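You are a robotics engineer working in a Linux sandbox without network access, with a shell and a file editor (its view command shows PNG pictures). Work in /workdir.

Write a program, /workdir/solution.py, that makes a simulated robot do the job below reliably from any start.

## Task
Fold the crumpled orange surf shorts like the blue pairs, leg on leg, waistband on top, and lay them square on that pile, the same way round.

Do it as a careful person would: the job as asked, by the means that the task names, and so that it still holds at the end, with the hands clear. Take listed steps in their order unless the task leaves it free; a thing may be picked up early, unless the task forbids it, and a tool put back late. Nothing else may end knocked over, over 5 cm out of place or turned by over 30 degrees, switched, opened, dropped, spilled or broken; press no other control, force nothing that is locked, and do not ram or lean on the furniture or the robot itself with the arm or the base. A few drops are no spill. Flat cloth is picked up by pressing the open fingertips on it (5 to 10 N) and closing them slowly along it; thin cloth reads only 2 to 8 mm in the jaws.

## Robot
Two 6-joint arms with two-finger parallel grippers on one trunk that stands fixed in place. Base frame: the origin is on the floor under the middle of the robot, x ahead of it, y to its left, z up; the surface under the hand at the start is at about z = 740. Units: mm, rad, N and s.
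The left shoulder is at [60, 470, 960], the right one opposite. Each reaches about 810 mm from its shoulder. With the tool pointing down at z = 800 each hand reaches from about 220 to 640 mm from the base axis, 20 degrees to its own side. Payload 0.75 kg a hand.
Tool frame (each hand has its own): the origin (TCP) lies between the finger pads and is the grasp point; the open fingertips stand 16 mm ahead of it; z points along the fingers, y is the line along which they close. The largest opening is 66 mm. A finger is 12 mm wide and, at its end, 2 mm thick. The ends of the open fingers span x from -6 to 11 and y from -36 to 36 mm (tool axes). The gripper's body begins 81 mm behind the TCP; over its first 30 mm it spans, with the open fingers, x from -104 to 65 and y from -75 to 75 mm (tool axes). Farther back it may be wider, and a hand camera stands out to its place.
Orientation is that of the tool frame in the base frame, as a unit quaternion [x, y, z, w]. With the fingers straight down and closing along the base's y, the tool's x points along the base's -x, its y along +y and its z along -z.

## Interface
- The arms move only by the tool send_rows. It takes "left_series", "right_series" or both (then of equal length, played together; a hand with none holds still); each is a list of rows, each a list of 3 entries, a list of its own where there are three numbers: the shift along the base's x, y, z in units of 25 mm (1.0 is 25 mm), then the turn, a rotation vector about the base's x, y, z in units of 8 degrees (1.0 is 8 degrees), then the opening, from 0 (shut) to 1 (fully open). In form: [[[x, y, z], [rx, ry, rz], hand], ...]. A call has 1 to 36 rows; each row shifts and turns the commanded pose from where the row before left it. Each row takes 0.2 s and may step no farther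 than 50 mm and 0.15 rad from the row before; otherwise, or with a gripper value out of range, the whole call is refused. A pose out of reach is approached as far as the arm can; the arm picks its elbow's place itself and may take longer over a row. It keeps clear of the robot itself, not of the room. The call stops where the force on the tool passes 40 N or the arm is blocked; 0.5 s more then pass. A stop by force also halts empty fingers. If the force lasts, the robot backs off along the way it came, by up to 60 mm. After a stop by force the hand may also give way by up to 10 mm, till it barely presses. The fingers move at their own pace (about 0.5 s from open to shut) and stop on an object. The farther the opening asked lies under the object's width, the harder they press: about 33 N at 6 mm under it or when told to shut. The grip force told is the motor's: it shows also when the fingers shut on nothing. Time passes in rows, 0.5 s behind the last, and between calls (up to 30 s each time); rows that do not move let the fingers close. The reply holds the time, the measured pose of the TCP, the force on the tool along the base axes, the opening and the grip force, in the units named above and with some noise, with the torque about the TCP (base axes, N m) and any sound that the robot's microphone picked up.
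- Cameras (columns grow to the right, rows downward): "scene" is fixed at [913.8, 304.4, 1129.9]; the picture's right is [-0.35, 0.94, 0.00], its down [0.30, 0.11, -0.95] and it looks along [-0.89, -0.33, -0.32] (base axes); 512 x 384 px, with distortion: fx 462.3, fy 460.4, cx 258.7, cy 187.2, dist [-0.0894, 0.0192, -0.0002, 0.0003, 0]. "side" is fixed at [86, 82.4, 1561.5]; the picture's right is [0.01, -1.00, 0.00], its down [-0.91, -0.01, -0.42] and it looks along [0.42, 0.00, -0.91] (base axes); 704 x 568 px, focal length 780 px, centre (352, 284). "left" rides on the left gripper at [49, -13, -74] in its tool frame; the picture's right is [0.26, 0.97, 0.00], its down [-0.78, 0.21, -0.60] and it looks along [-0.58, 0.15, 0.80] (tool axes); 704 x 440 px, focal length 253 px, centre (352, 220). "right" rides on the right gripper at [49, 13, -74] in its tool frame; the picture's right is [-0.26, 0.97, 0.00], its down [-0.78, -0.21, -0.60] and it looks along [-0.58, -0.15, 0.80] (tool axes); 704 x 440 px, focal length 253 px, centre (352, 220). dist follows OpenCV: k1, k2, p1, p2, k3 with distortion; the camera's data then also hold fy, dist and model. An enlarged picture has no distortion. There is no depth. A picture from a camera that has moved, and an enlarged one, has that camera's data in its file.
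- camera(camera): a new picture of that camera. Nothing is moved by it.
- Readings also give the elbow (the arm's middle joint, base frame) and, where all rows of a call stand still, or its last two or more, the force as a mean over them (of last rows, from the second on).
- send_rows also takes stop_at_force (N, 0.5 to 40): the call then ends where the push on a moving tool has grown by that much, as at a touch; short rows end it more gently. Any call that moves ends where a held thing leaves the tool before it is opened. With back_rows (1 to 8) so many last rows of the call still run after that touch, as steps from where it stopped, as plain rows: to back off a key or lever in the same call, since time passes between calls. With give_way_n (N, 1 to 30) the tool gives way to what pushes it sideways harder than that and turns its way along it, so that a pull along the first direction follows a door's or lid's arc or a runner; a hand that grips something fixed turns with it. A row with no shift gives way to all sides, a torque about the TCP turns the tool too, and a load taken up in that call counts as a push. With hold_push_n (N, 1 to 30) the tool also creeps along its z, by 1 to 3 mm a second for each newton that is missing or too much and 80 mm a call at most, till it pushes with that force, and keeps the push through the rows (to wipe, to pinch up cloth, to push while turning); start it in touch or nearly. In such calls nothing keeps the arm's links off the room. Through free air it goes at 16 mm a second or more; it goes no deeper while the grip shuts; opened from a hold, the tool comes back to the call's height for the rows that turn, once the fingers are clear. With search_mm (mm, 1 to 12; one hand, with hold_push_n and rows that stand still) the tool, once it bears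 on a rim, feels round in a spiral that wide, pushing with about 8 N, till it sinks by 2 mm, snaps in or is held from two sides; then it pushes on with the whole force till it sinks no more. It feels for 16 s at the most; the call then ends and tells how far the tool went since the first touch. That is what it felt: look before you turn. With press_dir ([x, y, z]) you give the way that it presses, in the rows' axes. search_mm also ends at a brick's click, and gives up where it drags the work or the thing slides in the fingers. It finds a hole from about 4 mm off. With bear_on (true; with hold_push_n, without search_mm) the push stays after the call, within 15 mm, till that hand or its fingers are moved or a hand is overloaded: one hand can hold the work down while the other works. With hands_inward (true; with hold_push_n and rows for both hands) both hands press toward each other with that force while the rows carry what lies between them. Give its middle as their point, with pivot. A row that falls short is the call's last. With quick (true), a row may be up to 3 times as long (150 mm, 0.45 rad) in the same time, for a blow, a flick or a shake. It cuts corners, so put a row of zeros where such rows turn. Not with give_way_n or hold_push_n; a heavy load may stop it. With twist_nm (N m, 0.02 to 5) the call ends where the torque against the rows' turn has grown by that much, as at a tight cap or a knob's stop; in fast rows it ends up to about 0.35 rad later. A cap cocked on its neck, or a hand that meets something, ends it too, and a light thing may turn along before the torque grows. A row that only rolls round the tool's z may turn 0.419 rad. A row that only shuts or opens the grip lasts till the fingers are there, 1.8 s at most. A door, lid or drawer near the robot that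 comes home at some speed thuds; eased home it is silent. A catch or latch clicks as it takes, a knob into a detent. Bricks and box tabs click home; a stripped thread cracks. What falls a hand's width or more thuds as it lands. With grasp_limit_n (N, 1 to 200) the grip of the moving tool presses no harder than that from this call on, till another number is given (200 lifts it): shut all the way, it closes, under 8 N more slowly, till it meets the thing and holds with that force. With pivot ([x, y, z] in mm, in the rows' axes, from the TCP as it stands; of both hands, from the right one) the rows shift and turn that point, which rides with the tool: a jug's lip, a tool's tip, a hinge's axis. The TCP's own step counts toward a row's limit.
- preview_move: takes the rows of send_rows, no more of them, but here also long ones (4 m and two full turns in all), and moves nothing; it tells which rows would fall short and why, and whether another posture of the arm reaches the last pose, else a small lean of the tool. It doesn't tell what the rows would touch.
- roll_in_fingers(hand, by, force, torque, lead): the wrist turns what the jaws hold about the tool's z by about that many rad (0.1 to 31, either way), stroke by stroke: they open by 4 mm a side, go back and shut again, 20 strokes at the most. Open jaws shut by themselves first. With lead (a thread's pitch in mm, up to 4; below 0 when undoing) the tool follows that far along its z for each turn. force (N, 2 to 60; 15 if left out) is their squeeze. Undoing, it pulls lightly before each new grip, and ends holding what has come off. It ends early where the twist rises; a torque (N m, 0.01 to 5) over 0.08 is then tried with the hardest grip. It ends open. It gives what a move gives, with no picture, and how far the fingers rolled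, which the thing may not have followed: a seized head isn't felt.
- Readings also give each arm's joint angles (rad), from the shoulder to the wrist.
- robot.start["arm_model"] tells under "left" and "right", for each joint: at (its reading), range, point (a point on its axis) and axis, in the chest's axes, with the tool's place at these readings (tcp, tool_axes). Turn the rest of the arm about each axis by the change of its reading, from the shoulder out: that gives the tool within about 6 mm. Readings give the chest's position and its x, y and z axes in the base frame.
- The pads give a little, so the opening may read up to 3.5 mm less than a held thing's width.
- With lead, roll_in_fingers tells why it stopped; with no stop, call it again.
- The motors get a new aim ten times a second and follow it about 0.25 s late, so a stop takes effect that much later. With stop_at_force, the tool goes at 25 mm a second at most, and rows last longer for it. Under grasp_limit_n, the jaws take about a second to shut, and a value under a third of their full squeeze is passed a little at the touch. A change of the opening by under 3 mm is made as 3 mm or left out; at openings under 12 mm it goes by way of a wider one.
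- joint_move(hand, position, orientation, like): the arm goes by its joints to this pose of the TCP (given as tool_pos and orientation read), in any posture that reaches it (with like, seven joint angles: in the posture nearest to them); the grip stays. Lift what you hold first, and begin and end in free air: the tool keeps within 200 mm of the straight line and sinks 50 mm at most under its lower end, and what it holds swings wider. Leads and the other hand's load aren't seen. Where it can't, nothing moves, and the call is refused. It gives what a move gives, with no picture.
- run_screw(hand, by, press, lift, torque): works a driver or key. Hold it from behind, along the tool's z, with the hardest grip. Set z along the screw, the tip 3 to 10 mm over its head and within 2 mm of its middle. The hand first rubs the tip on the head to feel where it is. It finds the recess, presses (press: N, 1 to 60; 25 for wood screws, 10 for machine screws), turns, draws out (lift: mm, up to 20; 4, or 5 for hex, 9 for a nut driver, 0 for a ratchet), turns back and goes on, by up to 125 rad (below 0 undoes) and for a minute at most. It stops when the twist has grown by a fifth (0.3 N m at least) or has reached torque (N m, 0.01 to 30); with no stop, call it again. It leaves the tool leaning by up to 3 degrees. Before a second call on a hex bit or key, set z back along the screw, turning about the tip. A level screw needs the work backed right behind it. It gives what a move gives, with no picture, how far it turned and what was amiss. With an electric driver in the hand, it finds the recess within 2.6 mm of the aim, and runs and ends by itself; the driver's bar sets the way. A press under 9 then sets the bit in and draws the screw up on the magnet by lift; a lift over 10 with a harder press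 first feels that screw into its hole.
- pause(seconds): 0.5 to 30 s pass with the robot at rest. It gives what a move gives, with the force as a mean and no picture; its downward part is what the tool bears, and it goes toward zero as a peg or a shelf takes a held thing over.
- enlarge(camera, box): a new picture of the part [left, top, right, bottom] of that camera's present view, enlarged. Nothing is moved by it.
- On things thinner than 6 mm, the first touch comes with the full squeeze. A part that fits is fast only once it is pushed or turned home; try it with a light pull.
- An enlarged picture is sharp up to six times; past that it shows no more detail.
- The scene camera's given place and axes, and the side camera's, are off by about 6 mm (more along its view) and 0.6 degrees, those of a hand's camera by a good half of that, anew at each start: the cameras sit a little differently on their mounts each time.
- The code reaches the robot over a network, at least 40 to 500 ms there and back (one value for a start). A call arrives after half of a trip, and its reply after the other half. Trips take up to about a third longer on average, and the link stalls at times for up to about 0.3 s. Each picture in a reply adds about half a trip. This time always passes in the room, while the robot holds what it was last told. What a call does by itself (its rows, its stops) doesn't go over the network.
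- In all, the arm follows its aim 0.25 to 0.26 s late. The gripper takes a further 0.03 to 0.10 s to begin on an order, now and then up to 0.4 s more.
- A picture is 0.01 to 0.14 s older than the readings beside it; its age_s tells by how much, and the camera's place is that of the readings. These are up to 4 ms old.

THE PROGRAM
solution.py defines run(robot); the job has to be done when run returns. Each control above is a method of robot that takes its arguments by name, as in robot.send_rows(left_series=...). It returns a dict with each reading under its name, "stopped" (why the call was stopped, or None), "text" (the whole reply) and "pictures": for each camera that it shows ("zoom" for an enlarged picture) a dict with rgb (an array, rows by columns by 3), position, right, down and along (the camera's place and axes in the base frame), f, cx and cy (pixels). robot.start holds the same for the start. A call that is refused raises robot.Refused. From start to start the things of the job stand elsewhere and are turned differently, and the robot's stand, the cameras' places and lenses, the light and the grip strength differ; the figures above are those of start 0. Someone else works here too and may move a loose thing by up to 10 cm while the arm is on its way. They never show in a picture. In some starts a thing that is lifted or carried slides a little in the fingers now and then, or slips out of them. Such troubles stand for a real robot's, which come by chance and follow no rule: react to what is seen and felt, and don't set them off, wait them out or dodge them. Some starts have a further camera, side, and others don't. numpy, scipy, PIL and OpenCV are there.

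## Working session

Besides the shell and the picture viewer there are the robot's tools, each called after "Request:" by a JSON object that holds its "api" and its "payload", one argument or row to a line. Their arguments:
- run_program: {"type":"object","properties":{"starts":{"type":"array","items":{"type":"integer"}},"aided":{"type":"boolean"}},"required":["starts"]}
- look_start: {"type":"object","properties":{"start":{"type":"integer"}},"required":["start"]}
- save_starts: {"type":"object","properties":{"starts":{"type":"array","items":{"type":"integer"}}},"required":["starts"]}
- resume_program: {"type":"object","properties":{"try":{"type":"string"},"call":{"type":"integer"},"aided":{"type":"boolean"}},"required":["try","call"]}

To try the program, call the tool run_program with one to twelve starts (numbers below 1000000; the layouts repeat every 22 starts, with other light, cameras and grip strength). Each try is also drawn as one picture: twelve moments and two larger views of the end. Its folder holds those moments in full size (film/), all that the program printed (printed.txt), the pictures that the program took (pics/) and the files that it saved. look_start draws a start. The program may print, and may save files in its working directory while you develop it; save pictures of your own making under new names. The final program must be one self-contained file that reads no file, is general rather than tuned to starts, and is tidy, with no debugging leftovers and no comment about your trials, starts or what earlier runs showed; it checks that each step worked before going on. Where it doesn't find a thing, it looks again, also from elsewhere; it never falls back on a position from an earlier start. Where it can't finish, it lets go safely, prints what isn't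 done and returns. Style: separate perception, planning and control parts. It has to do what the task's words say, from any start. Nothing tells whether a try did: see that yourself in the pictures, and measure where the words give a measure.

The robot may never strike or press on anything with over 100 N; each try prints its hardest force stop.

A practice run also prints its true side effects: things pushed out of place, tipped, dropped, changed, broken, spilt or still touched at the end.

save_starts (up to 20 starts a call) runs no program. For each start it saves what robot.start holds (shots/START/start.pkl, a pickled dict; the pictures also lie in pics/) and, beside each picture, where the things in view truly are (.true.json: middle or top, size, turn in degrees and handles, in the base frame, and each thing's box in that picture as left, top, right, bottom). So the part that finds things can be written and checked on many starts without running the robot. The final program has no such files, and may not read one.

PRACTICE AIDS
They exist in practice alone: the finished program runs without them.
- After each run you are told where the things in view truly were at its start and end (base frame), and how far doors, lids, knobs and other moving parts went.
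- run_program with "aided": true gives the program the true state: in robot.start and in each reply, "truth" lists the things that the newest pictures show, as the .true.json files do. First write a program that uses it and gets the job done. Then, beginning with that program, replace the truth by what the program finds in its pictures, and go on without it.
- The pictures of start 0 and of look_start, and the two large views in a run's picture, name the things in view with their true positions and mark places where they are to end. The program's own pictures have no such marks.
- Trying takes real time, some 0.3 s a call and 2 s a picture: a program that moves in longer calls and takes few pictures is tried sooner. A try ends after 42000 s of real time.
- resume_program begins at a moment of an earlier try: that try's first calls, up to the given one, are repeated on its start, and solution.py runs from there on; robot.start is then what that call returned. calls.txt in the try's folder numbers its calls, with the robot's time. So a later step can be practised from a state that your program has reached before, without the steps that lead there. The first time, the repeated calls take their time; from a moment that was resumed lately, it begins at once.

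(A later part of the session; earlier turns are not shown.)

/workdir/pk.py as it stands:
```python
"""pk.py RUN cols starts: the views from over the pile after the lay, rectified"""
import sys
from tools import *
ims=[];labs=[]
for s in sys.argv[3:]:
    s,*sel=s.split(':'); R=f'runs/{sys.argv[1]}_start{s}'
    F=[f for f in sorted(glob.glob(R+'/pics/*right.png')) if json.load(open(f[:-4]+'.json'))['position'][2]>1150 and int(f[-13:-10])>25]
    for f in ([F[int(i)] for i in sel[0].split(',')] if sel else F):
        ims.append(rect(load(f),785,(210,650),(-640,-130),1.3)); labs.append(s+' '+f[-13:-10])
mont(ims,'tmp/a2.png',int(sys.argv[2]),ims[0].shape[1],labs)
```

Request:
{"api": "run_program", "payload": {
  "starts": [0,3,5,6,7,8,10,11,12,15,17,18],
  "aided": true
}}

```text
start 0: the program ran to its end; ended at 91 s after 75 calls; force stops 0; side effects: none; picture: runs/021_start0/film.png
truly, at the start (base frame, mm): orange surf shorts middle [443.0, 123.0, 767.0], its own corners (two of the hem, then the upper outer ends) [[492.0, 92.0, 741.0], [467.0, 214.0, 741.0], [479.0, 158.0, 753.0], [531.0, 136.0, 741.0]], the middle of its top edge [446.0, 265.0, 773.0], 24% lying open; folded blue shorts middle [436.0, -410.0, 764.0], turned -89.0 degrees; folded blue shorts middle [428.0, -413.0, 748.0], turned -91.0 degrees
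truly, at the end (base frame, mm): orange surf shorts middle [433.0, -387.0, 784.0], its own corners (two of the hem, then the upper outer ends) [[526.0, -489.0, 773.0], [539.0, -511.0, 783.0], [548.0, -478.0, 778.0], [554.0, -479.0, 813.0]], the middle of its top edge [584.0, -312.0, 796.0], 28% lying open
variant 0; pile err -1 1 , -2 0 cam 6; | d 19 (0 2 1) 4.0 shut 45.4 [4.0, 4.2]; held 53.2 [3.8, 3.8]; dO 35 dW 23; top err 6 CH 296 564 -96; CH 283.0 554.0 lean 0 5 -4; F -7 -5 10 shut 66.9 [3.4, 7.2]; hang 70.0 [3.2, 6.7]; [ 266 -285, 263 -302, 215 -337, 207 -379, 43 -343 z 768 741 ] 
down 74.9 [3.2, 6.6]; c 64 -10 h 256 99; [ 314 -66, 335 -90, 308 -107, 313 -116, 164 -194 z 741 753 ] 
a32 200 227 6.6 [ 325 99, 358 99, 339 78, 358 79, 274 -71 z 741 752 ] 
a1 110 241 6.2 [ 286 181, 310 195, 306 160, 324 164, 303 -10 z 752 759 ] 
a-15 35 242 6.2 [ 230 238, 242 259, 252 226, 257 228, 290 61 z 773 783 ] 

seen 13 307 -5 291 | O0 228 239, O1 240 261, W2 250 228, W3 256 230, N 289 63 top 822 t 90.6;

start 3: the program ran to its end; ended at 79 s after 73 calls; force stops 0; side effects: none; picture: runs/021_start3/film.png
truly, at the start (base frame, mm): orange surf shorts middle [474.0, 66.0, 767.0], its own corners (two of the hem, then the upper outer ends) [[513.0, 24.0, 741.0], [522.0, 148.0, 741.0], [519.0, 90.0, 753.0], [562.0, 54.0, 741.0]], the middle of its top edge [516.0, 203.0, 773.0], 24% lying open; folded blue shorts middle [436.0, -360.0, 764.0], turned -89.0 degrees; folded blue shorts middle [428.0, -363.0, 748.0], turned -91.0 degrees
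truly, at the end (base frame, mm): orange surf shorts middle [438.0, -243.0, 776.0], its own corners (two of the hem, then the upper outer ends) [[511.0, -410.0, 776.0], [361.0, -181.0, 741.0], [624.0, -175.0, 744.0], [553.0, -377.0, 793.0]], the middle of its top edge [554.0, -195.0, 787.0], 35% lying open
variant 1; pile err -4 18 , 3 11 cam 2; | d 19 (-0 1 -1) 7.0 shut 38.1 [7.0, 3.1]; held 45.5 [4.5, 2.5]; dO 30 dW 15; top err 5 CH 306 584 -93; CH 294.0 581.0 lean 0 9 -7; F -0 4 10 shut 57.5 [3.4, 8.7]; hang 60.4 [3.4, 4.2]; [ 268 -226, 62 -73, 174 -340, 187 -360, 22 -313 z 751 746 ] 
down 65.0 [3.4, 4.2]; c 64 -9 h 259 104; [ 297 -91, 56 -36, 268 -177, 298 -138, 135 -218 z 749 741 ] 
a33 204 248 4.2 [ 310 84, 68 -22, 331 -22, 339 48, 237 -99 z 742 741 ] 
a-1 109 249 4.2 [ 276 161, 68 -22, 330 -23, 306 122, 257 -53 z 776 741 ] 
a-19 35 246 4.2 [ 212 211, 67 -22, 330 -23, 254 179, 260 -3 z 777 741 ] 

seen 14 308 -139 258 | O0 213 210, O1 67 -22, W2 330 -23, W3 256 178, N 260 -4 top 826 t 79.2;

start 5: the program ran to its end; ended at 96 s after 77 calls; force stops 0; side effects: none; picture: runs/021_start5/film.png
truly, at the start (base frame, mm): orange surf shorts middle [480.0, 6.0, 767.0], its own corners (two of the hem, then the upper outer ends) [[526.0, -30.0, 741.0], [514.0, 94.0, 741.0], [520.0, 37.0, 753.0], [570.0, 9.0, 741.0]], the middle of its top edge [499.0, 147.0, 773.0], 24% lying open; folded blue shorts middle [436.0, -410.0, 764.0], turned -89.0 degrees; folded blue shorts middle [428.0, -413.0, 748.0], turned -91.0 degrees
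truly, at the end (base frame, mm): orange surf shorts middle [428.0, -299.0, 779.0], its own corners (two of the hem, then the upper outer ends) [[459.0, -501.0, 777.0], [356.0, -222.0, 741.0], [593.0, -218.0, 748.0], [543.0, -408.0, 804.0]], the middle of its top edge [523.0, -228.0, 787.0], 35% lying open
variant 2; pile err -4 12 , 1 5 cam 3; | d 19 (-1 0 5) 4.6 shut 46.1 [4.6, 8.4]; held 53.7 [2.3, 4.1]; dO 42 dW 11; top err 17 CH 295 576 -107; CH 287.0 572.0 lean 0 3 -2; F -2 0 11 shut 66.7 [8.7, 4.6]; again 71.9 [8.4, 6.1]; hang 75.0 [2.0, 4.6]; [ 302 -301, 56 -122, 175 -363, 190 -397, 22 -354 z 803 750 ] 
down 79.8 [2.0, 4.3]; c 63 -11 h 260 105; [ 331 -6, 42 -72, 273 -133, 295 -136, 132 -205 z 750 741 ] 
a33 205 265 4.3 [ 302 173, 62 -31, 299 -31, 328 58, 209 -77 z 752 741 ] 
a-2 110 262 4.3 [ 237 227, 62 -31, 299 -32, 292 117, 224 -50 z 781 741 ] 
a-23 35 247 4.3 [ 161 249, 62 -31, 299 -31, 244 158, 229 -21 z 779 741 ] 

seen 6 277 -142 260 | O0 160 250, O1 62 -31, W2 299 -31, W3 246 158, N 229 -22 top 829 t 95.8;

start 6: the program ran to its end; ended at 104 s after 81 calls; force stops 0; side effects: none; picture: runs/021_start6/film.png
truly, at the start (base frame, mm): orange surf shorts middle [447.0, 39.0, 767.0], its own corners (two of the hem, then the upper outer ends) [[496.0, 9.0, 741.0], [471.0, 130.0, 741.0], [483.0, 74.0, 753.0], [535.0, 52.0, 741.0]], the middle of its top edge [450.0, 181.0, 773.0], 24% lying open
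truly, at the end (base frame, mm): orange surf shorts middle [412.0, -370.0, 783.0], its own corners (two of the hem, then the upper outer ends) [[468.0, -490.0, 776.0], [531.0, -424.0, 773.0], [553.0, -449.0, 781.0], [547.0, -470.0, 796.0]], the middle of its top edge [565.0, -297.0, 815.0], 30% lying open
variant 3; pile err -12 10 , 1 10 cam 5; | d 19 (-5 1 -3) 4.5 shut 56.1 [4.2, 4.5]; held 64.0 [4.2, 3.8]; dO 39 dW 5; top err 10 CH 274 545 -74; CH 263.0 546.0 lean 0 2 -1; F 2 3 10 shut 77.8 [8.0, 7.0]; hang 81.0 [7.7, 4.5]; [ 261 -284, 203 -242, 176 -375, 189 -394, 15 -385 z 779 750 ] 
down 86.4 [3.5, 3.8]; c 62 -9 h 253 97; [ 300 -45, 242 -59, 292 -142, 304 -134, 152 -214 z 748 741 ] 
PILE MOVED 73 -1 -2; a32 194 227 3.8 [ 292 108, 274 23, 326 33, 344 47, 244 -103 z 759 754 ] 
a3 109 239 3.8 [ 244 183, 282 104, 312 118, 313 142, 279 -39 z 776 766 ] 
a-14 35 242 3.8 [ 174 236, 237 170, 258 195, 251 217, 269 43 z 777 773 ] 

seen -11 306 -33 272 | O0 172 236, O1 235 171, W2 257 196, W3 251 217, N 269 44 top 816 t 103.4;

start 7: the program ran to its end; ended at 92 s after 75 calls; force stops 0; side effects: none; picture: runs/021_start7/film.png
truly, at the start (base frame, mm): orange surf shorts middle [488.0, 18.0, 767.0], its own corners (two of the hem, then the upper outer ends) [[536.0, -14.0, 741.0], [515.0, 108.0, 741.0], [525.0, 51.0, 753.0], [576.0, 28.0, 741.0]], the middle of its top edge [496.0, 160.0, 773.0], 24% lying open; folded blue shorts middle [436.0, -410.0, 764.0], turned -89.0 degrees; folded blue shorts middle [428.0, -413.0, 748.0], turned -91.0 degrees
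truly, at the end (base frame, mm): orange surf shorts middle [446.0, -382.0, 783.0], its own corners (two of the hem, then the upper outer ends) [[525.0, -492.0, 773.0], [543.0, -495.0, 783.0], [583.0, -466.0, 770.0], [576.0, -473.0, 802.0]], the middle of its top edge [599.0, -312.0, 784.0], 28% lying open
variant 4; pile err 9 2 , 7 -5 cam 4; | d 19 (4 1 11) 3.5 shut 45.6 [3.5, 6.5]; held 53.4 [3.4, 5.8]; dO 23 dW 25; top err 21 CH 269 532 -93; CH 279.0 548.0 lean 0 5 -4; F -1 -1 15 shut 67.0 [8.0, 8.8]; hang 70.3 [3.5, 8.4]; [ 273 -271, 266 -302, 198 -357, 197 -378, 41 -347 z 757 744 ] 
down 75.2 [3.5, 8.1]; c 68 -13 h 251 90; [ 297 -70, 306 -96, 295 -141, 293 -137, 144 -189 z 742 753 ] 
a33 194 244 8.0 [ 323 121, 348 112, 362 77, 365 81, 277 -56 z 741 751 ] 
a2 110 249 5.9 [ 284 193, 306 190, 326 151, 336 159, 305 -5 z 753 757 ] 
a-18 35 243 5.8 [ 228 241, 246 244, 287 216, 280 222, 304 61 z 773 783 ] 

seen 20 312 -10 270 | O0 227 242, O1 245 245, W2 285 217, W3 278 224, N 304 63 top 812 t 91.5;

start 8: the program ran to its end; ended at 78 s after 69 calls; force stops 0; side effects: none; picture: runs/021_start8/film.png
truly, at the start (base frame, mm): orange surf shorts middle [451.0, 93.0, 767.0], its own corners (two of the hem, then the upper outer ends) [[491.0, 52.0, 741.0], [497.0, 176.0, 741.0], [495.0, 118.0, 753.0], [539.0, 84.0, 741.0]], the middle of its top edge [489.0, 231.0, 773.0], 24% lying open; folded blue shorts middle [436.0, -410.0, 764.0], turned -89.0 degrees; folded blue shorts middle [428.0, -413.0, 748.0], turned -91.0 degrees
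truly, at the end (base frame, mm): orange surf shorts middle [438.0, -398.0, 783.0], its own corners (two of the hem, then the upper outer ends) [[472.0, -554.0, 774.0], [499.0, -551.0, 783.0], [568.0, -480.0, 775.0], [565.0, -487.0, 802.0]], the middle of its top edge [601.0, -321.0, 791.0], 29% lying open
variant 5; pile err 6 13 , 10 5 cam 2; | d 19 (1 1 -1) 6.1 shut 36.1 [6.1, 6.5]; held 43.7 [3.1, 6.5]; dO 29 dW 19; top err 3 CH 265 535 -117; CH 281.0 557.0 lean 0 0 -0; F -1 1 13 shut 55.0 [4.8, 7.1]; hang 58.0 [3.7, 6.8]; [ 305 -285, 295 -308, 184 -361, 196 -379, 34 -376 z 777 753 ] 
down 62.6 [3.7, 6.8]; c 65 -13 h 248 93; [ 341 -31, 350 -65, 293 -142, 300 -142, 144 -208 z 751 750 ] 
a33 192 266 6.8 [ 323 190, 352 175, 348 89, 361 95, 275 -55 z 743 746 ] 
a2 109 259 6.5 [ 254 257, 277 251, 315 166, 329 175, 309 3 z 748 748 ] 
a-20 36 244 6.5 [ 172 303, 200 301, 270 231, 266 238, 306 72 z 774 783 ] 

seen 13 326 3 304 | O0 172 303, O1 200 301, W2 270 231, W3 267 238, N 306 72 top 817 t 77.8;

start 10: the program ran to its end; ended at 103 s after 74 calls; force stops 0; side effects: none; picture: runs/021_start10/film.png
truly, at the start (base frame, mm): orange surf shorts middle [464.0, 24.0, 767.0], its own corners (two of the hem, then the upper outer ends) [[505.0, -16.0, 741.0], [507.0, 108.0, 741.0], [507.0, 51.0, 753.0], [553.0, 18.0, 741.0]], the middle of its top edge [498.0, 163.0, 773.0], 24% lying open
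truly, at the end (base frame, mm): orange surf shorts middle [437.0, -372.0, 783.0], its own corners (two of the hem, then the upper outer ends) [[502.0, -496.0, 786.0], [536.0, -479.0, 783.0], [595.0, -430.0, 772.0], [581.0, -451.0, 800.0]], the middle of its top edge [592.0, -279.0, 798.0], 30% lying open
variant 6; pile err 7 0 , 4 -6 cam 2; | d 19 (-4 1 -1) 5.2 shut 53.3 [5.2, 6.4]; held 61.2 [5.0, 5.6]; dO 23 dW 9; top err 9 CH 271 535 -100; CH 275.0 543.0 lean 0 0 -0; F -2 -1 14 shut 75.7 [9.6, 8.6]; hang 78.9 [6.0, 5.0]; [ 282 -268, 268 -295, 181 -389, 189 -413, 33 -374 z 780 748 ] 
down 84.5 [4.2, 4.8]; c 64 -12 h 248 90; [ 314 -48, 308 -90, 294 -157, 297 -146, 145 -211 z 754 752 ] 
a32 193 227 4.8 [ 317 135, 334 99, 357 42, 364 55, 265 -93 z 747 747 ] 
a3 109 240 4.8 [ 275 197, 297 174, 331 118, 337 134, 297 -38 z 781 763 ] 
a-14 34 242 4.8 [ 203 246, 238 229, 298 181, 283 202, 296 31 z 786 783 ] 

seen 11 310 -15 276 | O0 203 246, O1 238 229, W2 298 181, W3 283 202, N 297 30 top 812 t 102.4;

start 11: the program ran to its end; ended at 84 s after 76 calls; force stops 0; side effects: none; picture: runs/021_start11/film.png
truly, at the start (base frame, mm): orange surf shorts middle [469.0, 63.0, 767.0], its own corners (two of the hem, then the upper outer ends) [[505.0, 19.0, 741.0], [520.0, 143.0, 741.0], [514.0, 85.0, 753.0], [556.0, 48.0, 741.0]], the middle of its top edge [516.0, 198.0, 773.0], 24% lying open; folded blue shorts middle [436.0, -410.0, 764.0], turned -89.0 degrees; folded blue shorts middle [428.0, -413.0, 748.0], turned -91.0 degrees
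truly, at the end (base frame, mm): orange surf shorts middle [429.0, -392.0, 783.0], its own corners (two of the hem, then the upper outer ends) [[453.0, -534.0, 773.0], [461.0, -550.0, 795.0], [588.0, -459.0, 774.0], [584.0, -452.0, 808.0]], the middle of its top edge [595.0, -284.0, 785.0], 30% lying open
variant 7; pile err 0 7 , 2 2 cam 2; | d 19 (-2 0 1) 4.9 shut 42.3 [4.9, 3.0]; held 50.0 [4.6, 3.0]; dO 34 dW 14; top err -2 CH 300 570 -102; CH 294.0 569.0 lean 0 2 -1; F 2 2 15 shut 62.0 [10.3, 9.5]; hang 65.0 [9.1, 8.0]; [ 298 -277, 314 -309, 174 -377, 166 -398, 11 -353 z 808 794 ] 
down 69.7 [8.7, 8.0]; c 63 -10 h 246 90; [ 321 -3, 349 -9, 316 -155, 305 -163, 154 -230 z 742 750 ] 
a33 187 245 8.0 [ 293 185, 319 194, 355 60, 360 50, 257 -86 z 742 751 ] 
a4 112 249 8.0 [ 242 245, 254 255, 331 130, 343 125, 290 -38 z 772 796 ] 
a-16 34 244 8.0 [ 154 283, 162 299, 290 210, 286 203, 300 35 z 773 795 ] 

seen -0 322 2 300 | O0 154 283, O1 162 299, W2 290 210, W3 286 203, N 300 35 top 816 t 84.2;

start 12: the program ran to its end; ended at 104 s after 76 calls; force stops 0; side effects: none; picture: runs/021_start12/film.png
truly, at the start (base frame, mm): orange surf shorts middle [491.0, 3.0, 767.0], its own corners (two of the hem, then the upper outer ends) [[534.0, -34.0, 741.0], [529.0, 90.0, 741.0], [532.0, 32.0, 753.0], [580.0, 2.0, 741.0]], the middle of its top edge [517.0, 144.0, 773.0], 24% lying open; folded blue shorts middle [436.0, -410.0, 764.0], turned -89.0 degrees; folded blue shorts middle [428.0, -413.0, 748.0], turned -91.0 degrees
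truly, at the end (base frame, mm): orange surf shorts middle [454.0, -300.0, 775.0], its own corners (two of the hem, then the upper outer ends) [[475.0, -516.0, 786.0], [424.0, -212.0, 756.0], [638.0, -190.0, 742.0], [576.0, -413.0, 798.0]], the middle of its top edge [569.0, -231.0, 784.0], 39% lying open
variant 8; pile err 13 10 , 14 -6 cam 2; | d 19 (3 1 7) 3.2 | d 28 (2 1 9) 4.1 shut 50.5 [4.1, 6.7]; held 58.4 [3.9, 5.5]; dO 17 dW 19; top err -4 CH 279 556 -119; CH 280.0 557.0 lean 0 2 -1; F -4 -4 10 shut 72.7 [8.7, 4.1]; again 78.0 [8.7, 6.9]; hang 81.2 [3.5, 3.5]; [ 311 -283, 94 -169, 180 -383, 186 -400, 23 -386 z 795 769 ] 
down 86.2 [3.2, 3.5]; c 65 -8 h 255 99; [ 336 -10, 122 -68, 307 -163, 315 -143, 153 -222 z 754 751 ] 
a33 199 267 3.7 [ 320 185, 131 -37, 343 -61, 352 68, 255 -81 z 750 758 ] 
a-0 109 260 3.7 [ 257 240, 130 -38, 344 -61, 326 124, 274 -51 z 782 757 ] 
a-22 35 246 3.7 [ 176 264, 130 -39, 345 -58, 278 164, 275 -18 z 787 756 ] 

seen -20 305 -106 275 | O0 176 265, O1 130 -40, W2 345 -58, W3 279 164, N 275 -18 top 814 t 103.0;

start 15: the program ran to its end; ended at 81 s after 72 calls; force stops 0; side effects: none; picture: runs/021_start15/film.png
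truly, at the start (base frame, mm): orange surf shorts middle [465.0, 72.0, 767.0], its own corners (two of the hem, then the upper outer ends) [[511.0, 37.0, 741.0], [497.0, 160.0, 741.0], [504.0, 103.0, 753.0], [554.0, 77.0, 741.0]], the middle of its top edge [481.0, 213.0, 773.0], 24% lying open; folded blue shorts middle [436.0, -410.0, 764.0], turned -89.0 degrees; folded blue shorts middle [428.0, -413.0, 748.0], turned -91.0 degrees
truly, at the end (base frame, mm): orange surf shorts middle [430.0, -375.0, 783.0], its own corners (two of the hem, then the upper outer ends) [[501.0, -509.0, 787.0], [519.0, -457.0, 774.0], [561.0, -448.0, 783.0], [551.0, -456.0, 812.0]], the middle of its top edge [567.0, -294.0, 802.0], 29% lying open
variant 9; pile err 6 4 , 7 -2 cam 2; | d 19 (-4 2 2) 8.6 shut 38.8 [4.6, 5.8]; held 46.4 [4.4, 5.0]; dO 34 dW 20; top err 19 CH 272 547 -92; CH 282.0 561.0 lean 0 5 -4; F 2 2 11 shut 58.4 [7.8, 6.8]; hang 61.5 [4.2, 5.6]; [ 291 -280, 253 -275, 194 -352, 206 -368, 45 -355 z 776 742 ] 
down 66.5 [4.2, 5.0]; c 65 -8 h 248 96; [ 329 -41, 294 -59, 293 -126, 303 -122, 151 -188 z 756 741 ] 
a32 192 227 5.0 [ 327 130, 295 104, 337 54, 350 67, 254 -73 z 748 744 ] 
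a3 109 240 4.8 [ 279 208, 272 164, 314 134, 316 146, 282 -23 z 784 772 ] 
a-14 35 243 4.8 [ 202 260, 221 207, 263 199, 253 207, 272 44 z 786 774 ] 

seen 11 302 -18 273 | O0 202 259, O1 221 207, W2 263 199, W3 253 207, N 272 45 top 821 t 81.2;

start 17: the program ran to its end; ended at 116 s after 82 calls; force stops 0; side effects: none; picture: runs/021_start17/film.png
truly, at the start (base frame, mm): orange surf shorts middle [437.0, 127.0, 767.0], its own corners (two of the hem, then the upper outer ends) [[483.0, 91.0, 741.0], [472.0, 215.0, 741.0], [477.0, 157.0, 753.0], [526.0, 129.0, 741.0]], the middle of its top edge [457.0, 268.0, 773.0], 24% lying open; folded blue shorts middle [436.0, -310.0, 764.0], turned -89.0 degrees; folded blue shorts middle [428.0, -313.0, 748.0], turned -91.0 degrees
truly, at the end (base frame, mm): orange surf shorts middle [445.0, -267.0, 782.0], its own corners (two of the hem, then the upper outer ends) [[490.0, -414.0, 773.0], [493.0, -425.0, 794.0], [604.0, -311.0, 754.0], [591.0, -332.0, 793.0]], the middle of its top edge [602.0, -156.0, 788.0], 30% lying open
variant 10; pile err 5 1 , 1 -4 cam 2; | d 19 (-1 -1 -0) 7.4 shut 59.9 [7.4, 8.1]; held 67.8 [5.0, 3.7]; dO 24 dW 10; top err -3 CH 316 602 -75; CH 291.0 584.0 lean 0 13 -10; F -1 1 12 shut 82.8 [9.6, 4.3]; again 88.3 [9.6, 4.7]; hang 91.7 [8.7, 4.3]; [ 310 -178, 311 -211, 171 -297, 183 -302, 15 -260 z 791 783 ] 
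down 97.0 [8.7, 4.3]; c 62 -11 h 266 108; [ 332 -21, 352 -26, 302 -154, 301 -140, 143 -213 z 741 753 ] 
a33 208 249 4.3 [ 323 159, 345 166, 365 42, 364 53, 263 -95 z 741 753 ] 
a-3 109 251 4.0 [ 265 230, 275 237, 340 119, 340 127, 300 -49 z 762 785 ] 
a-21 36 247 4.0 [ 191 262, 195 274, 309 161, 292 184, 307 7 z 773 793 ] 

seen 22 311 -24 273 | O0 191 263, O1 194 274, W2 307 162, W3 294 183, N 308 7 top 815 t 115.6;

start 18: the program ran to its end; ended at 113 s after 82 calls; force stops 0; side effects: none; picture: runs/021_start18/film.png
truly, at the start (base frame, mm): orange surf shorts middle [476.0, 23.0, 767.0], its own corners (two of the hem, then the upper outer ends) [[518.0, -17.0, 741.0], [519.0, 108.0, 741.0], [519.0, 50.0, 753.0], [565.0, 17.0, 741.0]], the middle of its top edge [509.0, 162.0, 773.0], 24% lying open; folded blue shorts middle [436.0, -410.0, 764.0], turned -89.0 degrees; folded blue shorts middle [428.0, -413.0, 748.0], turned -91.0 degrees
truly, at the end (base frame, mm): orange surf shorts middle [425.0, -376.0, 784.0], its own corners (two of the hem, then the upper outer ends) [[482.0, -514.0, 777.0], [531.0, -486.0, 781.0], [565.0, -443.0, 777.0], [554.0, -462.0, 803.0]], the middle of its top edge [568.0, -288.0, 808.0], 29% lying open
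variant 11; pile err -10 12 , 3 11 cam 5; | d 19 (1 1 -0) 4.7 shut 57.0 [4.7, 4.3]; held 64.7 [4.7, 3.9]; dO 29 dW 4; top err 10 CH 281 558 -94; CH 267.0 553.0 lean 0 0 -0; F -1 2 12 shut 79.7 [9.0, 4.3]; again 85.2 [9.0, 8.2]; hang 88.4 [8.6, 3.9]; [ 282 -281, 242 -270, 174 -364, 193 -386, 21 -367 z 779 744 ] 
down 93.5 [7.8, 3.9]; c 64 -8 h 254 94; [ 317 -54, 281 -69, 283 -158, 296 -149, 138 -221 z 749 741 ] 
a33 198 266 3.9 [ 307 148, 293 96, 328 57, 345 75, 240 -73 z 744 742 ] 
a0 110 259 3.9 [ 261 219, 294 178, 313 127, 316 151, 271 -26 z 776 764 ] 
a-21 36 244 3.9 [ 184 261, 233 236, 268 193, 256 213, 273 38 z 777 781 ] 

seen 11 304 -14 273 | O0 183 262, O1 233 235, W2 267 193, W3 256 212, N 273 38 top 817 t 112.0;
```

```bash
cd /workdir && python pk.py 021 4 0 3 5 6 7 8 10 11 12 15 17 18 && python -c "
import cv2; print(cv2.imread('tmp/a2.png').shape)"; ls runs/021_start8/film
```

```text
(1017, 1572, 3)
00_0s.png
01_6s.png
02_12s.png
03_23s.png
04_29s.png
05_36s.png
06_44s.png
07_50s.png
08_55s.png
09_68s.png
10_73s.png
11_78s.png
```

View /workdir/tmp/a2.png

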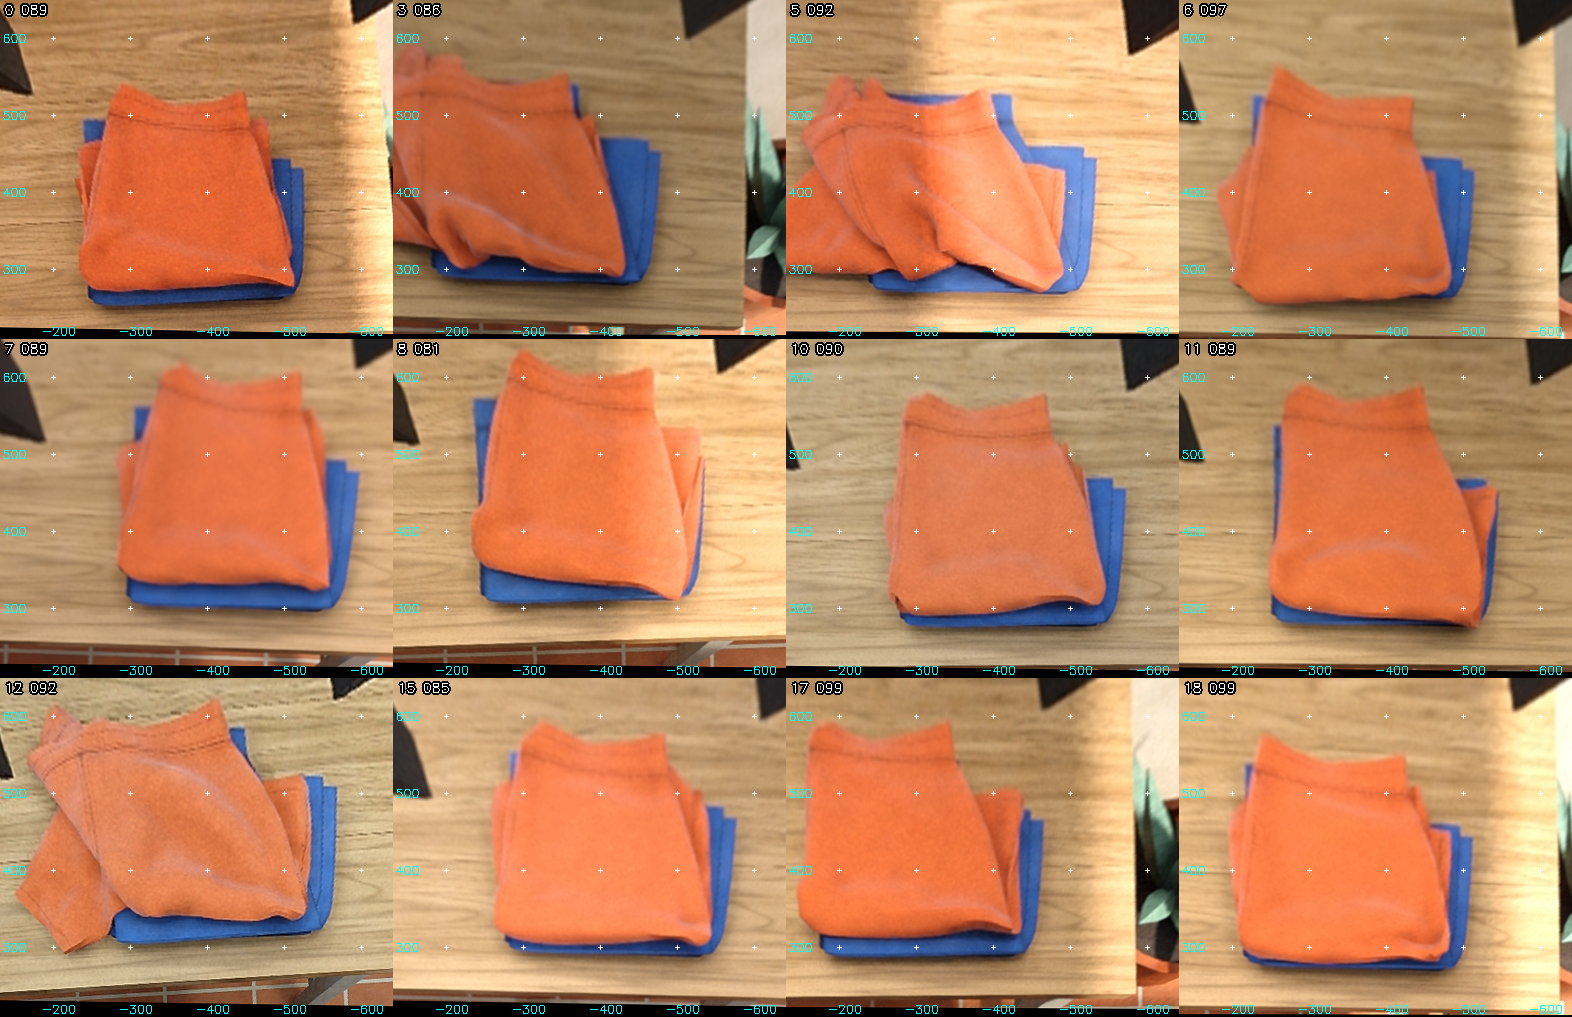

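View /workdir/runs/021_start11/film.png

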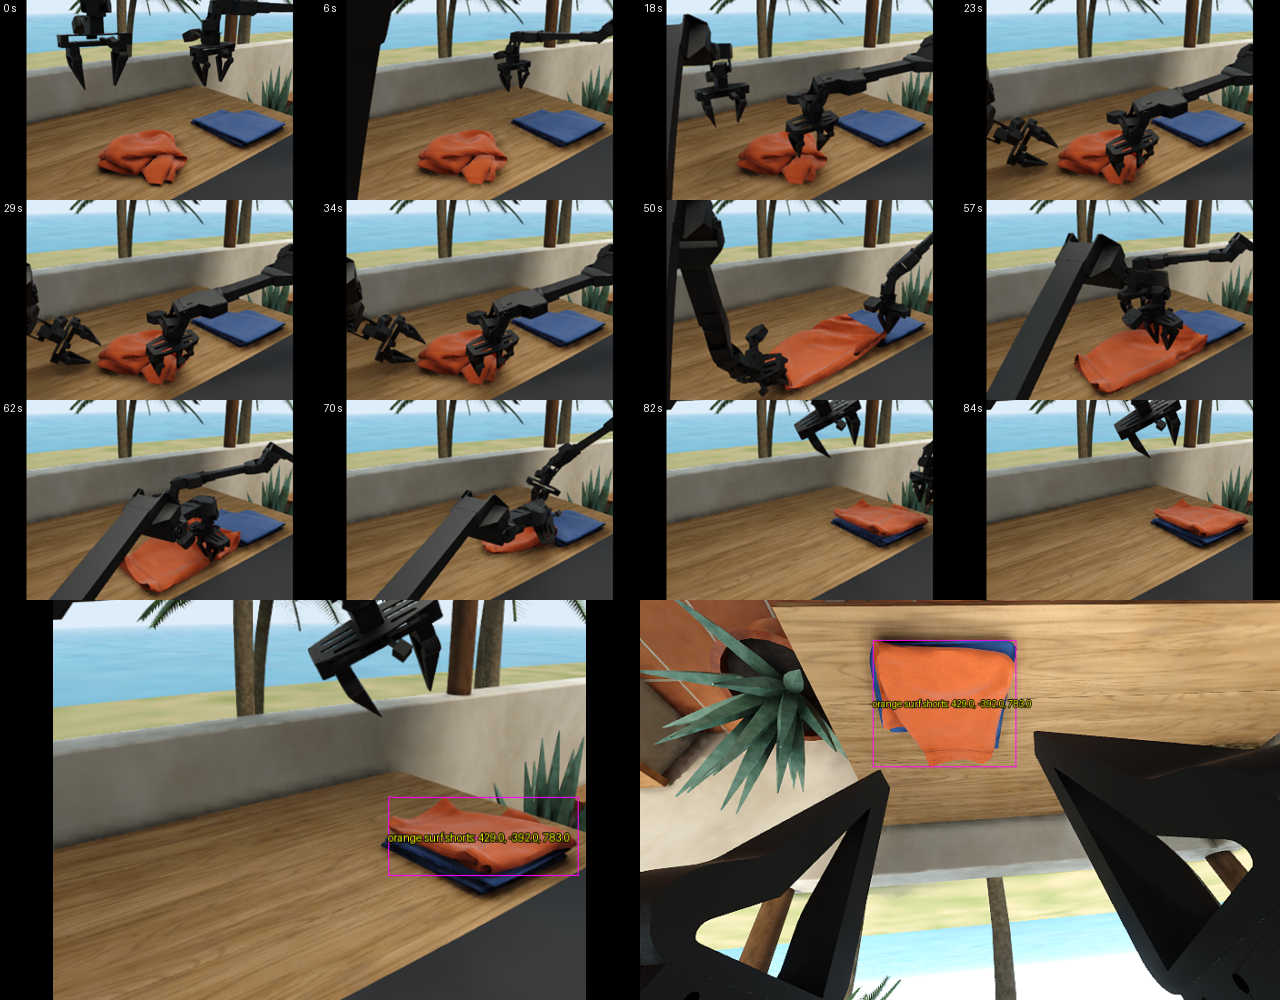

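```bash
cd /workdir && tail -1 runs/021_start11/log.jsonl | python -m json.tool | tr -d '\n ' | cut -c1-2500; echo; cat shots/11/pics/000_scene.true.json | tr -d '\n ' | cut -c1-2500; cat lg2.py
```

```text
{"stopped":null,"taken":"","truth":[{"name":"orangesurfshorts","centre":[429.0,-392.0,783.0],"corners":[[289.0,-525.0,783.0],[588.0,-459.0,774.0],[595.0,-284.0,785.0],[318.0,-271.0,798.0]],"top_z":816.0,"own_corners":[[453.0,-534.0,773.0],[461.0,-550.0,795.0],[588.0,-459.0,774.0],[584.0,-452.0,808.0]],"lies_open":0.3,"neck":[595.0,-284.0,785.0]}],"tag":"camright","call":76,"aim":{"left":[293.82926989808385,-17.220642805786014,1130.0,-25.0,38.29902667461588,-9.423287638947388,1.0],"right":[199.6784121423602,-405.42756698908994,1200.0,15.0,15.943529046182945,-1.7462383411061546,1.0]}}

{"time_s":0.0,"things":[{"name":"orangesurfshorts","centre":[469.0,63.0,767.0],"corners":[[310.0,61.0,742.0],[546.0,-114.0,746.0],[608.0,-30.0,742.0],[496.0,212.0,760.0]],"top_z":825.0,"own_corners":[[505.0,19.0,741.0],[520.0,143.0,741.0],[514.0,85.0,753.0],[556.0,48.0,741.0]],"lies_open":0.24,"neck":[516.0,198.0,773.0],"box":[135,249,309,355]},{"name":"foldedblueshorts","centre":[436.0,-410.0,764.0],"size":[317.0,278.0,16.0],"yaw":-89.0,"tilt":0,"foot_top_z":[756.0,772.0],"box":[319,209,498,278]},{"name":"foldedblueshorts","centre":[428.0,-413.0,748.0],"size":[317.0,278.0,16.0],"yaw":-91.0,"tilt":0,"foot_top_z":[737.0,758.0],"box":[315,231,494,284]}]}
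"""lg2.py RUN start from to"""
import sys,json,numpy as np
from scipy.spatial.transform import Rotation as Rot
def tip(d,h): return np.array(d[h+'_tool_pos'])+16*Rot.from_quat(d[h+'_orientation']).as_matrix()[:,2]
I=lambda v:' '.join('%.0f'%x for x in v)
last=None
for l in open(f'runs/{sys.argv[1]}_start{sys.argv[2]}/log.jsonl'):
    d=json.loads(l); i=d['call']
    if not int(sys.argv[3])<=i<=int(sys.argv[4]): continue
    s=f"{i} {d['tag']} {d.get('time','')}"; show=False
    if 'left_tool_pos' in d and 'aim' in d:
        show=True
        for h in('left','right'): s+=f" | {I(tip(d,h))} aim {I(d['aim'][h][:6])} o{d[h+'_opening']} F {I(d[h+'_force'])}"
    t=[x for x in d.get('truth',[]) if x['name'].startswith('orange')]
    if t and t[0]['own_corners']+[t[0]['neck']]!=last: t=t[0]; last=t['own_corners']+[t['neck']]; show=True; s+=' || '+', '.join(n+' '+I(p) for n,p in zip(['O0','O1','W2','W3','N'],last))+' top %.0f'%t['top_z']
    if show: print(s)
```

```bash
cd /workdir && for r in 019 020; do for s in 0 3 5 6 7 8 10 11 12 15 17 18; do echo -n "$r $s: "; tr -d '\n' < runs/${r}_start$s/printed.txt | sed -E 's/.*held [0-9.]+ \[[^]]*\]; //' | sed -E 's/down.*seen/ ... seen/' | cut -c1-330; echo; done; done; grep -n "def hip_grasp" -A8 exp/j7.py; grep -n "def variant_values" -A3 exp/j6.py exp/j7.py | cut -c1-420
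```

```text
019 0: dO 61 dW 21; top err 12 CH 298 573 -86; CH 286.0 563.0 lean 92 10 13; shut 64.6 [4.3, 5.8]; hang 67.9 [3.8, 4.2]; [ 280 -245, 273 -299, 231 -376, 218 -420, 59 -402 z 802 767 ] dist 200/199;  ... seen -21 317 28 330 | O0 276 280, O1 317 306, W2 400 237, W3 388 223, N 387 55 top 823 t 91.0; 

019 3: dO 18 dW 13; top err 3 CH 306 580 -90; CH 293.0 566.0 lean 92 9 13; shut 53.1 [8.7, 8.4]; hang 56.3 [3.4, 7.3]; [ 268 -240, 62 -78, 143 -313, 206 -339, 32 -354 z 772 741 ] dist 198/196;  ... seen -9 342 -120 258 | O0 155 253, O1 149 -15, W2 367 -54, W3 267 188, N 291 7 top 814 t 77.0; 

019 5: dO 36 dW 11; top err 9 CH 274 555 -94; CH 268.0 543.0 lean 92 2 3; shut 67.6 [4.6, 5.5]; hang 70.9 [4.6, 3.5]; [ 277 -254, 242 -236, 228 -347, 232 -398, 64 -397 z 787 751 ] dist 194/196;  ... seen -21 316 16 328 | O0 123 319, O1 176 325, W2 210 322, W3 215 332, N 317 190 top 819 t 92.8; 

019 6: dO 33 dW 3; top err 14 CH 277 559 -81; CH 266.0 548.0 lean 92 6 8; shut 77.8 [7.3, 3.1]; hang 81.8 [3.5, 2.8]; [ 257 -268, 28 -193, 154 -349, 234 -385, 65 -425 z 761 772 ] dist 204/204;  ... seen -15 332 -96 283 | O0 284 148, O1 97 -38, W2 236 -174, W3 320 76, N 237 -86 top 817 t 105.0; 

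019 7: dO 25 dW 26; top err 20 CH 269 542 -102; CH 279.0 548.0 lean 92 2 3; shut 65.6 [8.0, 8.1]; hang 68.9 [3.5, 3.3]; [ 256 -220, 277 -231, 259 -307, 248 -373, 88 -343 z 795 749 ] dist 189/190;  ... seen -18 298 43 361 | O0 247 84, O1 302 76, W2 318 28, W3 327 10, N 222 -114 top 830 t 92.0; 

019 8: dO 20 dW 14; top err 2 CH 263 543 -118; CH 279.0 554.0 lean 92 1 2; shut 53.3 [7.1, 3.4]; hang 56.5 [3.4, 3.4]; [ 272 -247, 281 -265, 220 -322, 216 -386, 38 -351 z 785 785 ] dist 200/197;  ... seen -12 330 36 349 | O0 282 208, O1 313 180, W2 331 88, W3 343 81, N 255 -76 top 827 t 77.4; 

019 10: dO 23 dW 13; top err 7 CH 272 545 -101; CH 277.0 549.0 lean 92 4 5; shut 69.2 [4.8, 7.0]; hang 72.7 [4.8, 6.0]; [ 287 -239, 276 -260, 231 -356, 237 -398, 74 -401 z 791 748 ] dist 194/194;  ... seen -7 315 14 320 | O0 136 324, O1 185 325, W2 225 317, W3 240 325, N 335 183 top 824 t 98.5; 

019 11: dO 17 dW 16; top err 2 CH 306 578 -98; CH 295.0 569.0 lean 92 8 11; shut 57.3 [11.8, 6.8]; hang 60.6 [11.0, 3.0]; [ 294 -248, 61 -164, 164 -402, 220 -399, 48 -405 z 800 742 ] dist 189/196;  ... seen -17 352 -126 305 | O0 113 297, O1 179 -16, W2 392 -72, W3 271 238, N 320 64 top 816 t 81.8; 

019 12: dO 37 dW 25; top err -7 CH 277 552 -113; CH 275.0 551.0 lean 92 1 2; shut 71.0 [8.5, 6.9]; hang 74.6 [7.8, 4.4]; [ 287 -225, 328 -253, 262 -322, 243 -375, 79 -347 z 817 787 ] dist 197/199;  ... seen -16 339 27 344 | O0 170 180, O1 220 240, W2 314 121, W3 314 105, N 266 -56 top 832 t 97.8; 

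019 15: dO 34 dW 24; top err 8 CH 260 532 -98; CH 271.0 547.0 lean 92 4 5; shut 58.2 [9.6, 7.6]; hang 61.4 [8.6, 6.4]; [ 299 -281, 95 -131, 155 -336, 251 -392, 96 -416 z 777 759 ] dist 198/198;  ... seen -25 289 -110 295 | O0 141 296, O1 141 -0, W2 311 -128, W3 250 240, N 295 65 top 835 t 82.1; 

019 17: dO 21 dW 15; top err -0 CH 323 597 -78; CH 298.0 576.0 lean 92 15 21; shut 78.5 [4.3, 4.7]; hang 82.0 [4.0, 4.3]; [ 298 -136, 310 -165, 218 -290, 194 -324, 39 -287 z 820 797 ] dist 200/199;  ... seen -34 315 37 341 | O0 61 314, O1 75 340, W2 230 345, W3 240 336, N 336 192 top 828 t 107.1; 

019 18: dO 39 dW 8; top err 13 CH 282 563 -89; CH 269.0 547.0 lean 92 5 6; shut 81.6 [5.9, 3.9]; hang 85.1 [5.5, 2.3]; [ 256 -277, 57 -147, 143 -337, 229 -379, 71 -420 z 754 768 ] dist 202/200;  ... seen -12 327 -120 277 | O0 150 273, O1 156 -7, W2 319 -115, W3 231 232, N 283 55 top 827 t 109.7; 

020 0: dO 43 dW 13; top err 11 CH 284 554 -91; C 274.0 7.4A H 548.0 5.8 5.1 moved O 2 4 W 33 43; B H 535.0 5.8 4.6 moved O 4 10 W 30 27; C H 530.0 8.5 6.1 moved O 5 2 W 53 52; D H 518.0 0.0 0.0 moved O 1 0 W 15 17; shut 122.0 [3.5, 8.5]; hang 125.3 [3.5, 7.2]; [ 253 -252, 247 -264, 223 -358, 220 -406, 61 -395 z 779 743 ]  ... seen -41 

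020 3: dO 24 dW 20; top err 1 CH 298 575 -95; C 285.0 8.7B H 559.0 6.2 3.1 moved O 28 13 W 2 6; C H 548.0 5.9 3.4 moved O 3 3 W 19 31; D H 541.0 8.4 7.6 moved O 19 16 W 70 69; !83 t=93.1 stopped in row 5 (right  the force on the tool passed its limit at 40 N (the readings are from after; E H 549.0 64.7 66.1 moved O 1 0 W 0 0; shut 104.

020 5: dO 36 dW 11; top err 11 CH 276 550 -95; C 274.0 4.1C H 543.0 6.4 5.5 moved O 11 11 W 11 16; D H 540.0 10.4 8.4 moved O 37 48 W 54 49; E H 532.0 7.8 7.0 moved O 16 7 W 19 17; !90 t=119.4 right hand out of reach, row 14 (row 14: the arm would meet the other arm; short by 2.0 mm and 0.14 ; F H 491.0 6.4 3.8 moved O 23 10 W 81 85; !

020 6: dO 30 dW 11; top err 16 CH 282 551 -82; C 269.0 4.9D H 534.0 4.5 4.5 moved O 25 24 W 36 35; E H 527.0 8.8 2.8 moved O 42 12 W 1 1; F H 495.0 6.3 4.9 moved O 16 4 W 40 48; A H 491.0 6.6 5.6 moved O 22 4 W 50 31; shut 151.8 [4.5, 7.7]; hang 155.0 [4.5, 5.9]; [ 231 -271, 229 -296, 201 -341, 213 -375, 58 -404 z 821 748 ]  ... seen -

020 7: dO 34 dW 21; top err 18 CH 276 548 -102; C 286.0 7.5E H 547.0 6.5 5.3 moved O 36 37 W 1 6; F H 509.0 4.0 3.9 moved O 15 14 W 88 90; A H 511.0 6.2 5.0 moved O 17 12 W 4 3; B H 501.0 7.0 4.2 moved O 30 13 W 77 61; !91 t=118.8 right hand out of reach, row 1 (row 1: the arm would meet the other arm; short by 23.0 mm and 0.017 ; !92 

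020 8: dO 33 dW 20; top err 2 CH 264 541 -111; C 281.0 7.8F H 551.0 7.1 3.1 moved O 16 13 W 9 12; A H 539.0 7.1 3.7 moved O 7 10 W 31 39; B H 546.0 6.1 3.4 moved O 7 10 W 6 3; C H 536.0 3.7 3.4 moved O 5 11 W 30 42; shut 108.7 [7.1, 6.1]; hang 111.7 [5.4, 3.7]; [ 276 -225, 267 -262, 243 -312, 236 -360, 69 -334 z 805 768 ]  ... seen -60

020 10: dO 28 dW 18; top err 16 CH 280 551 -98; C 284.0 3.6F H 553.0 8.6 4.8 moved O 6 5 W 24 29; E H 535.0 7.0 4.0 moved O 48 47 W 12 7; D H 542.0 7.6 6.8 moved O 3 5 W 102 97; C H 520.0 7.8 6.4 moved O 4 2 W 12 11; shut 135.3 [3.6, 7.0]; hang 138.6 [3.4, 6.0]; [ 243 -241, 240 -264, 252 -314, 246 -364, 87 -354 z 773 751 ]  ... seen -58

020 11: dO 33 dW 11; top err 1 CH 299 573 -106; C 289.0 9.5E H 562.0 7.6 4.9 moved O 39 42 W 3 5; D H 540.0 6.8 6.5 moved O 35 60 W 30 37; C H 538.0 8.0 5.7 moved O 7 19 W 29 20; B H 534.0 8.0 4.2 moved O 39 11 W 29 22; shut 111.8 [9.5, 12.2]; hang 114.8 [8.7, 4.6]; [ 261 -226, 267 -235, 217 -369, 206 -410, 43 -414 z 882 774 ]  ... seen

020 12: dO 59 dW 22; top err -6 CH 274 555 -108; C 272.0 6.9D H 556.0 6.4 4.6 moved O 9 25 W 78 70; C H 531.0 6.7 4.6 moved O 10 3 W 12 11; B H 520.0 7.6 6.4 moved O 16 6 W 2 2; A H 524.0 8.7 7.6 moved O 17 13 W 6 7; shut 131.2 [6.2, 7.4]; hang 134.4 [3.2, 6.2]; [ 268 -195, 292 -217, 249 -297, 243 -360, 74 -330 z 849 811 ]  ... seen -41

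020 15: dO 36 dW 23; top err 19 CH 278 548 -99; C 290.0 6.0shut 59.3 [5.6, 6.0]; hang 62.3 [4.0, 5.0]; [ 285 -230, 289 -240, 195 -401, 168 -424, 28 -363 z 815 766 ]  ... seen -44 272 -56 248 | O0 168 200, O1 209 184, W2 252 109, W3 247 99, N 212 -59 top 817 t 76.5; 

020 17: dO 37 dW 12; top err 3 CH 326 608 -81; C 300.0 4.7shut 85.4 [3.7, 7.4]; hang 88.6 [3.7, 2.5]; [ 279 -162, 128 -38, 174 -319, 181 -337, 18 -296 z 795 758 ]  ... seen -59 236 -205 231 | O0 160 176, O1 131 -8, W2 214 -221, W3 226 79, N 184 -98 top 817 t 104.0; 

020 18: dO 36 dW 4; top err 9 CH 283 563 -90; C 270.0 7.0shut 90.6 [6.6, 2.7]; hang 93.8 [4.7, 2.7]; [ 268 -258, 22 -160, 168 -379, 173 -427, 20 -400 z 779 752 ]  ... seen -58 244 -170 217 | O0 150 170, O1 21 -64, W2 261 -31, W3 213 104, N 191 -74 top 804 t 109.9; 

43:def hip_grasp(edge, kind):
44-    roll, z, inset, rake, _, _ = PINCHES[kind]
45-    pose = Pose(RIGHT, at_height(edge - [inset, 0, 0], z), 92).level(roll); out = heading(pose.yaw - 90)
46-    pose = pose.but(tip=at_height(edge - inset * out, z))
47-    def correct(view):
48-        seen = edge_point(view, edge, 0); NOTE['H'] = seen
49-        return None if seen is None else hip_grasp(seen, kind)
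50-    return Grasp(pose, slanted(pose), -rake * out, correct)
51-
exp/j6.py:167:def variant_values(k):
exp/j6.py-168-    paths = [[(330, 60), (370, 150), (350, 215), (280, 235), (140, 227), (14, 220)], [(300, 100), (300, 220), (240, 280), (150, 275), (14, 220)], [(340, 100), (350, 220), (290, 290), (180, 280), (14, 220)]]
exp/j6.py-169-    return dict(neck=(5, 19, 24.5), lvl=26, rake=(0, 14), u=262, span=422, d=78, drag=(415, 100, 737), tz=763, lean=[0, 30][k % 2], path=paths[k // 2 % 3], hz=[792, 805][k // 6], step=25)
--
exp/j7.py:177:def variant_values(k):
exp/j7.py-178-    return dict(neck=(5, 19, 24.5), lvl=26, rake=(0, 14), u=262, span=422, d=78, drag=(415, 100, 737), tz=763, trials=('ABCDEF' * 3)[k % 6:][:4] if k < 6 else ('FEDCBA' * 3)[k % 6:][:4] if k < 9 else '', roll=[45, 0, 45][k % 3], hz=[825, 845][k % 2], end=[0, -6][k // 2 % 2])
```

```bash
cd /workdir && python rs.py 021 4 0 3 5 6 7 8 10 11 12 15 17 18; cat rs.py
```

```text
"""rs.py RUN cols start[:i,j]... : rectified side pictures with the true corners"""
import sys
from tools import *
run=sys.argv[1]; cols=int(sys.argv[2]); ims=[];labs=[]
x,y,sc=(180,720),(-330,480),1.7
for a in sys.argv[3:]:
    s,*sel=a.split(':'); R=f'runs/{run}_start{s}'; F=sorted(glob.glob(R+'/pics/*side.png'))[1:]
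    T=[d for d in map(json.loads,open(R+'/log.jsonl')) if d['tag']=='cam side']
    for i in ([int(k) for k in sel[0].split(',')] if sel else range(len(F))):
        if i>=len(F): continue
        im=rect(load(F[i]),748,x,y,sc)
        for t in T[i].get('truth',[]):
            if t['name'].startswith('orange'):
                for nm,p in zip(['O0','O1','W2','W3','N'],t['own_corners']+[t['neck']]):
                    u=(int((y[1]-p[1])/sc),int((x[1]-p[0])/sc)); cv2.circle(im,u,3,(255,255,0),1); cv2.putText(im,nm,(u[0]+4,u[1]),0,.35,(255,255,0),1)
        ims.append(im); labs.append(s+' '+F[i][-12:-9])
mont(ims,'tmp/m1.png',cols,ims[0].shape[1],labs)
```

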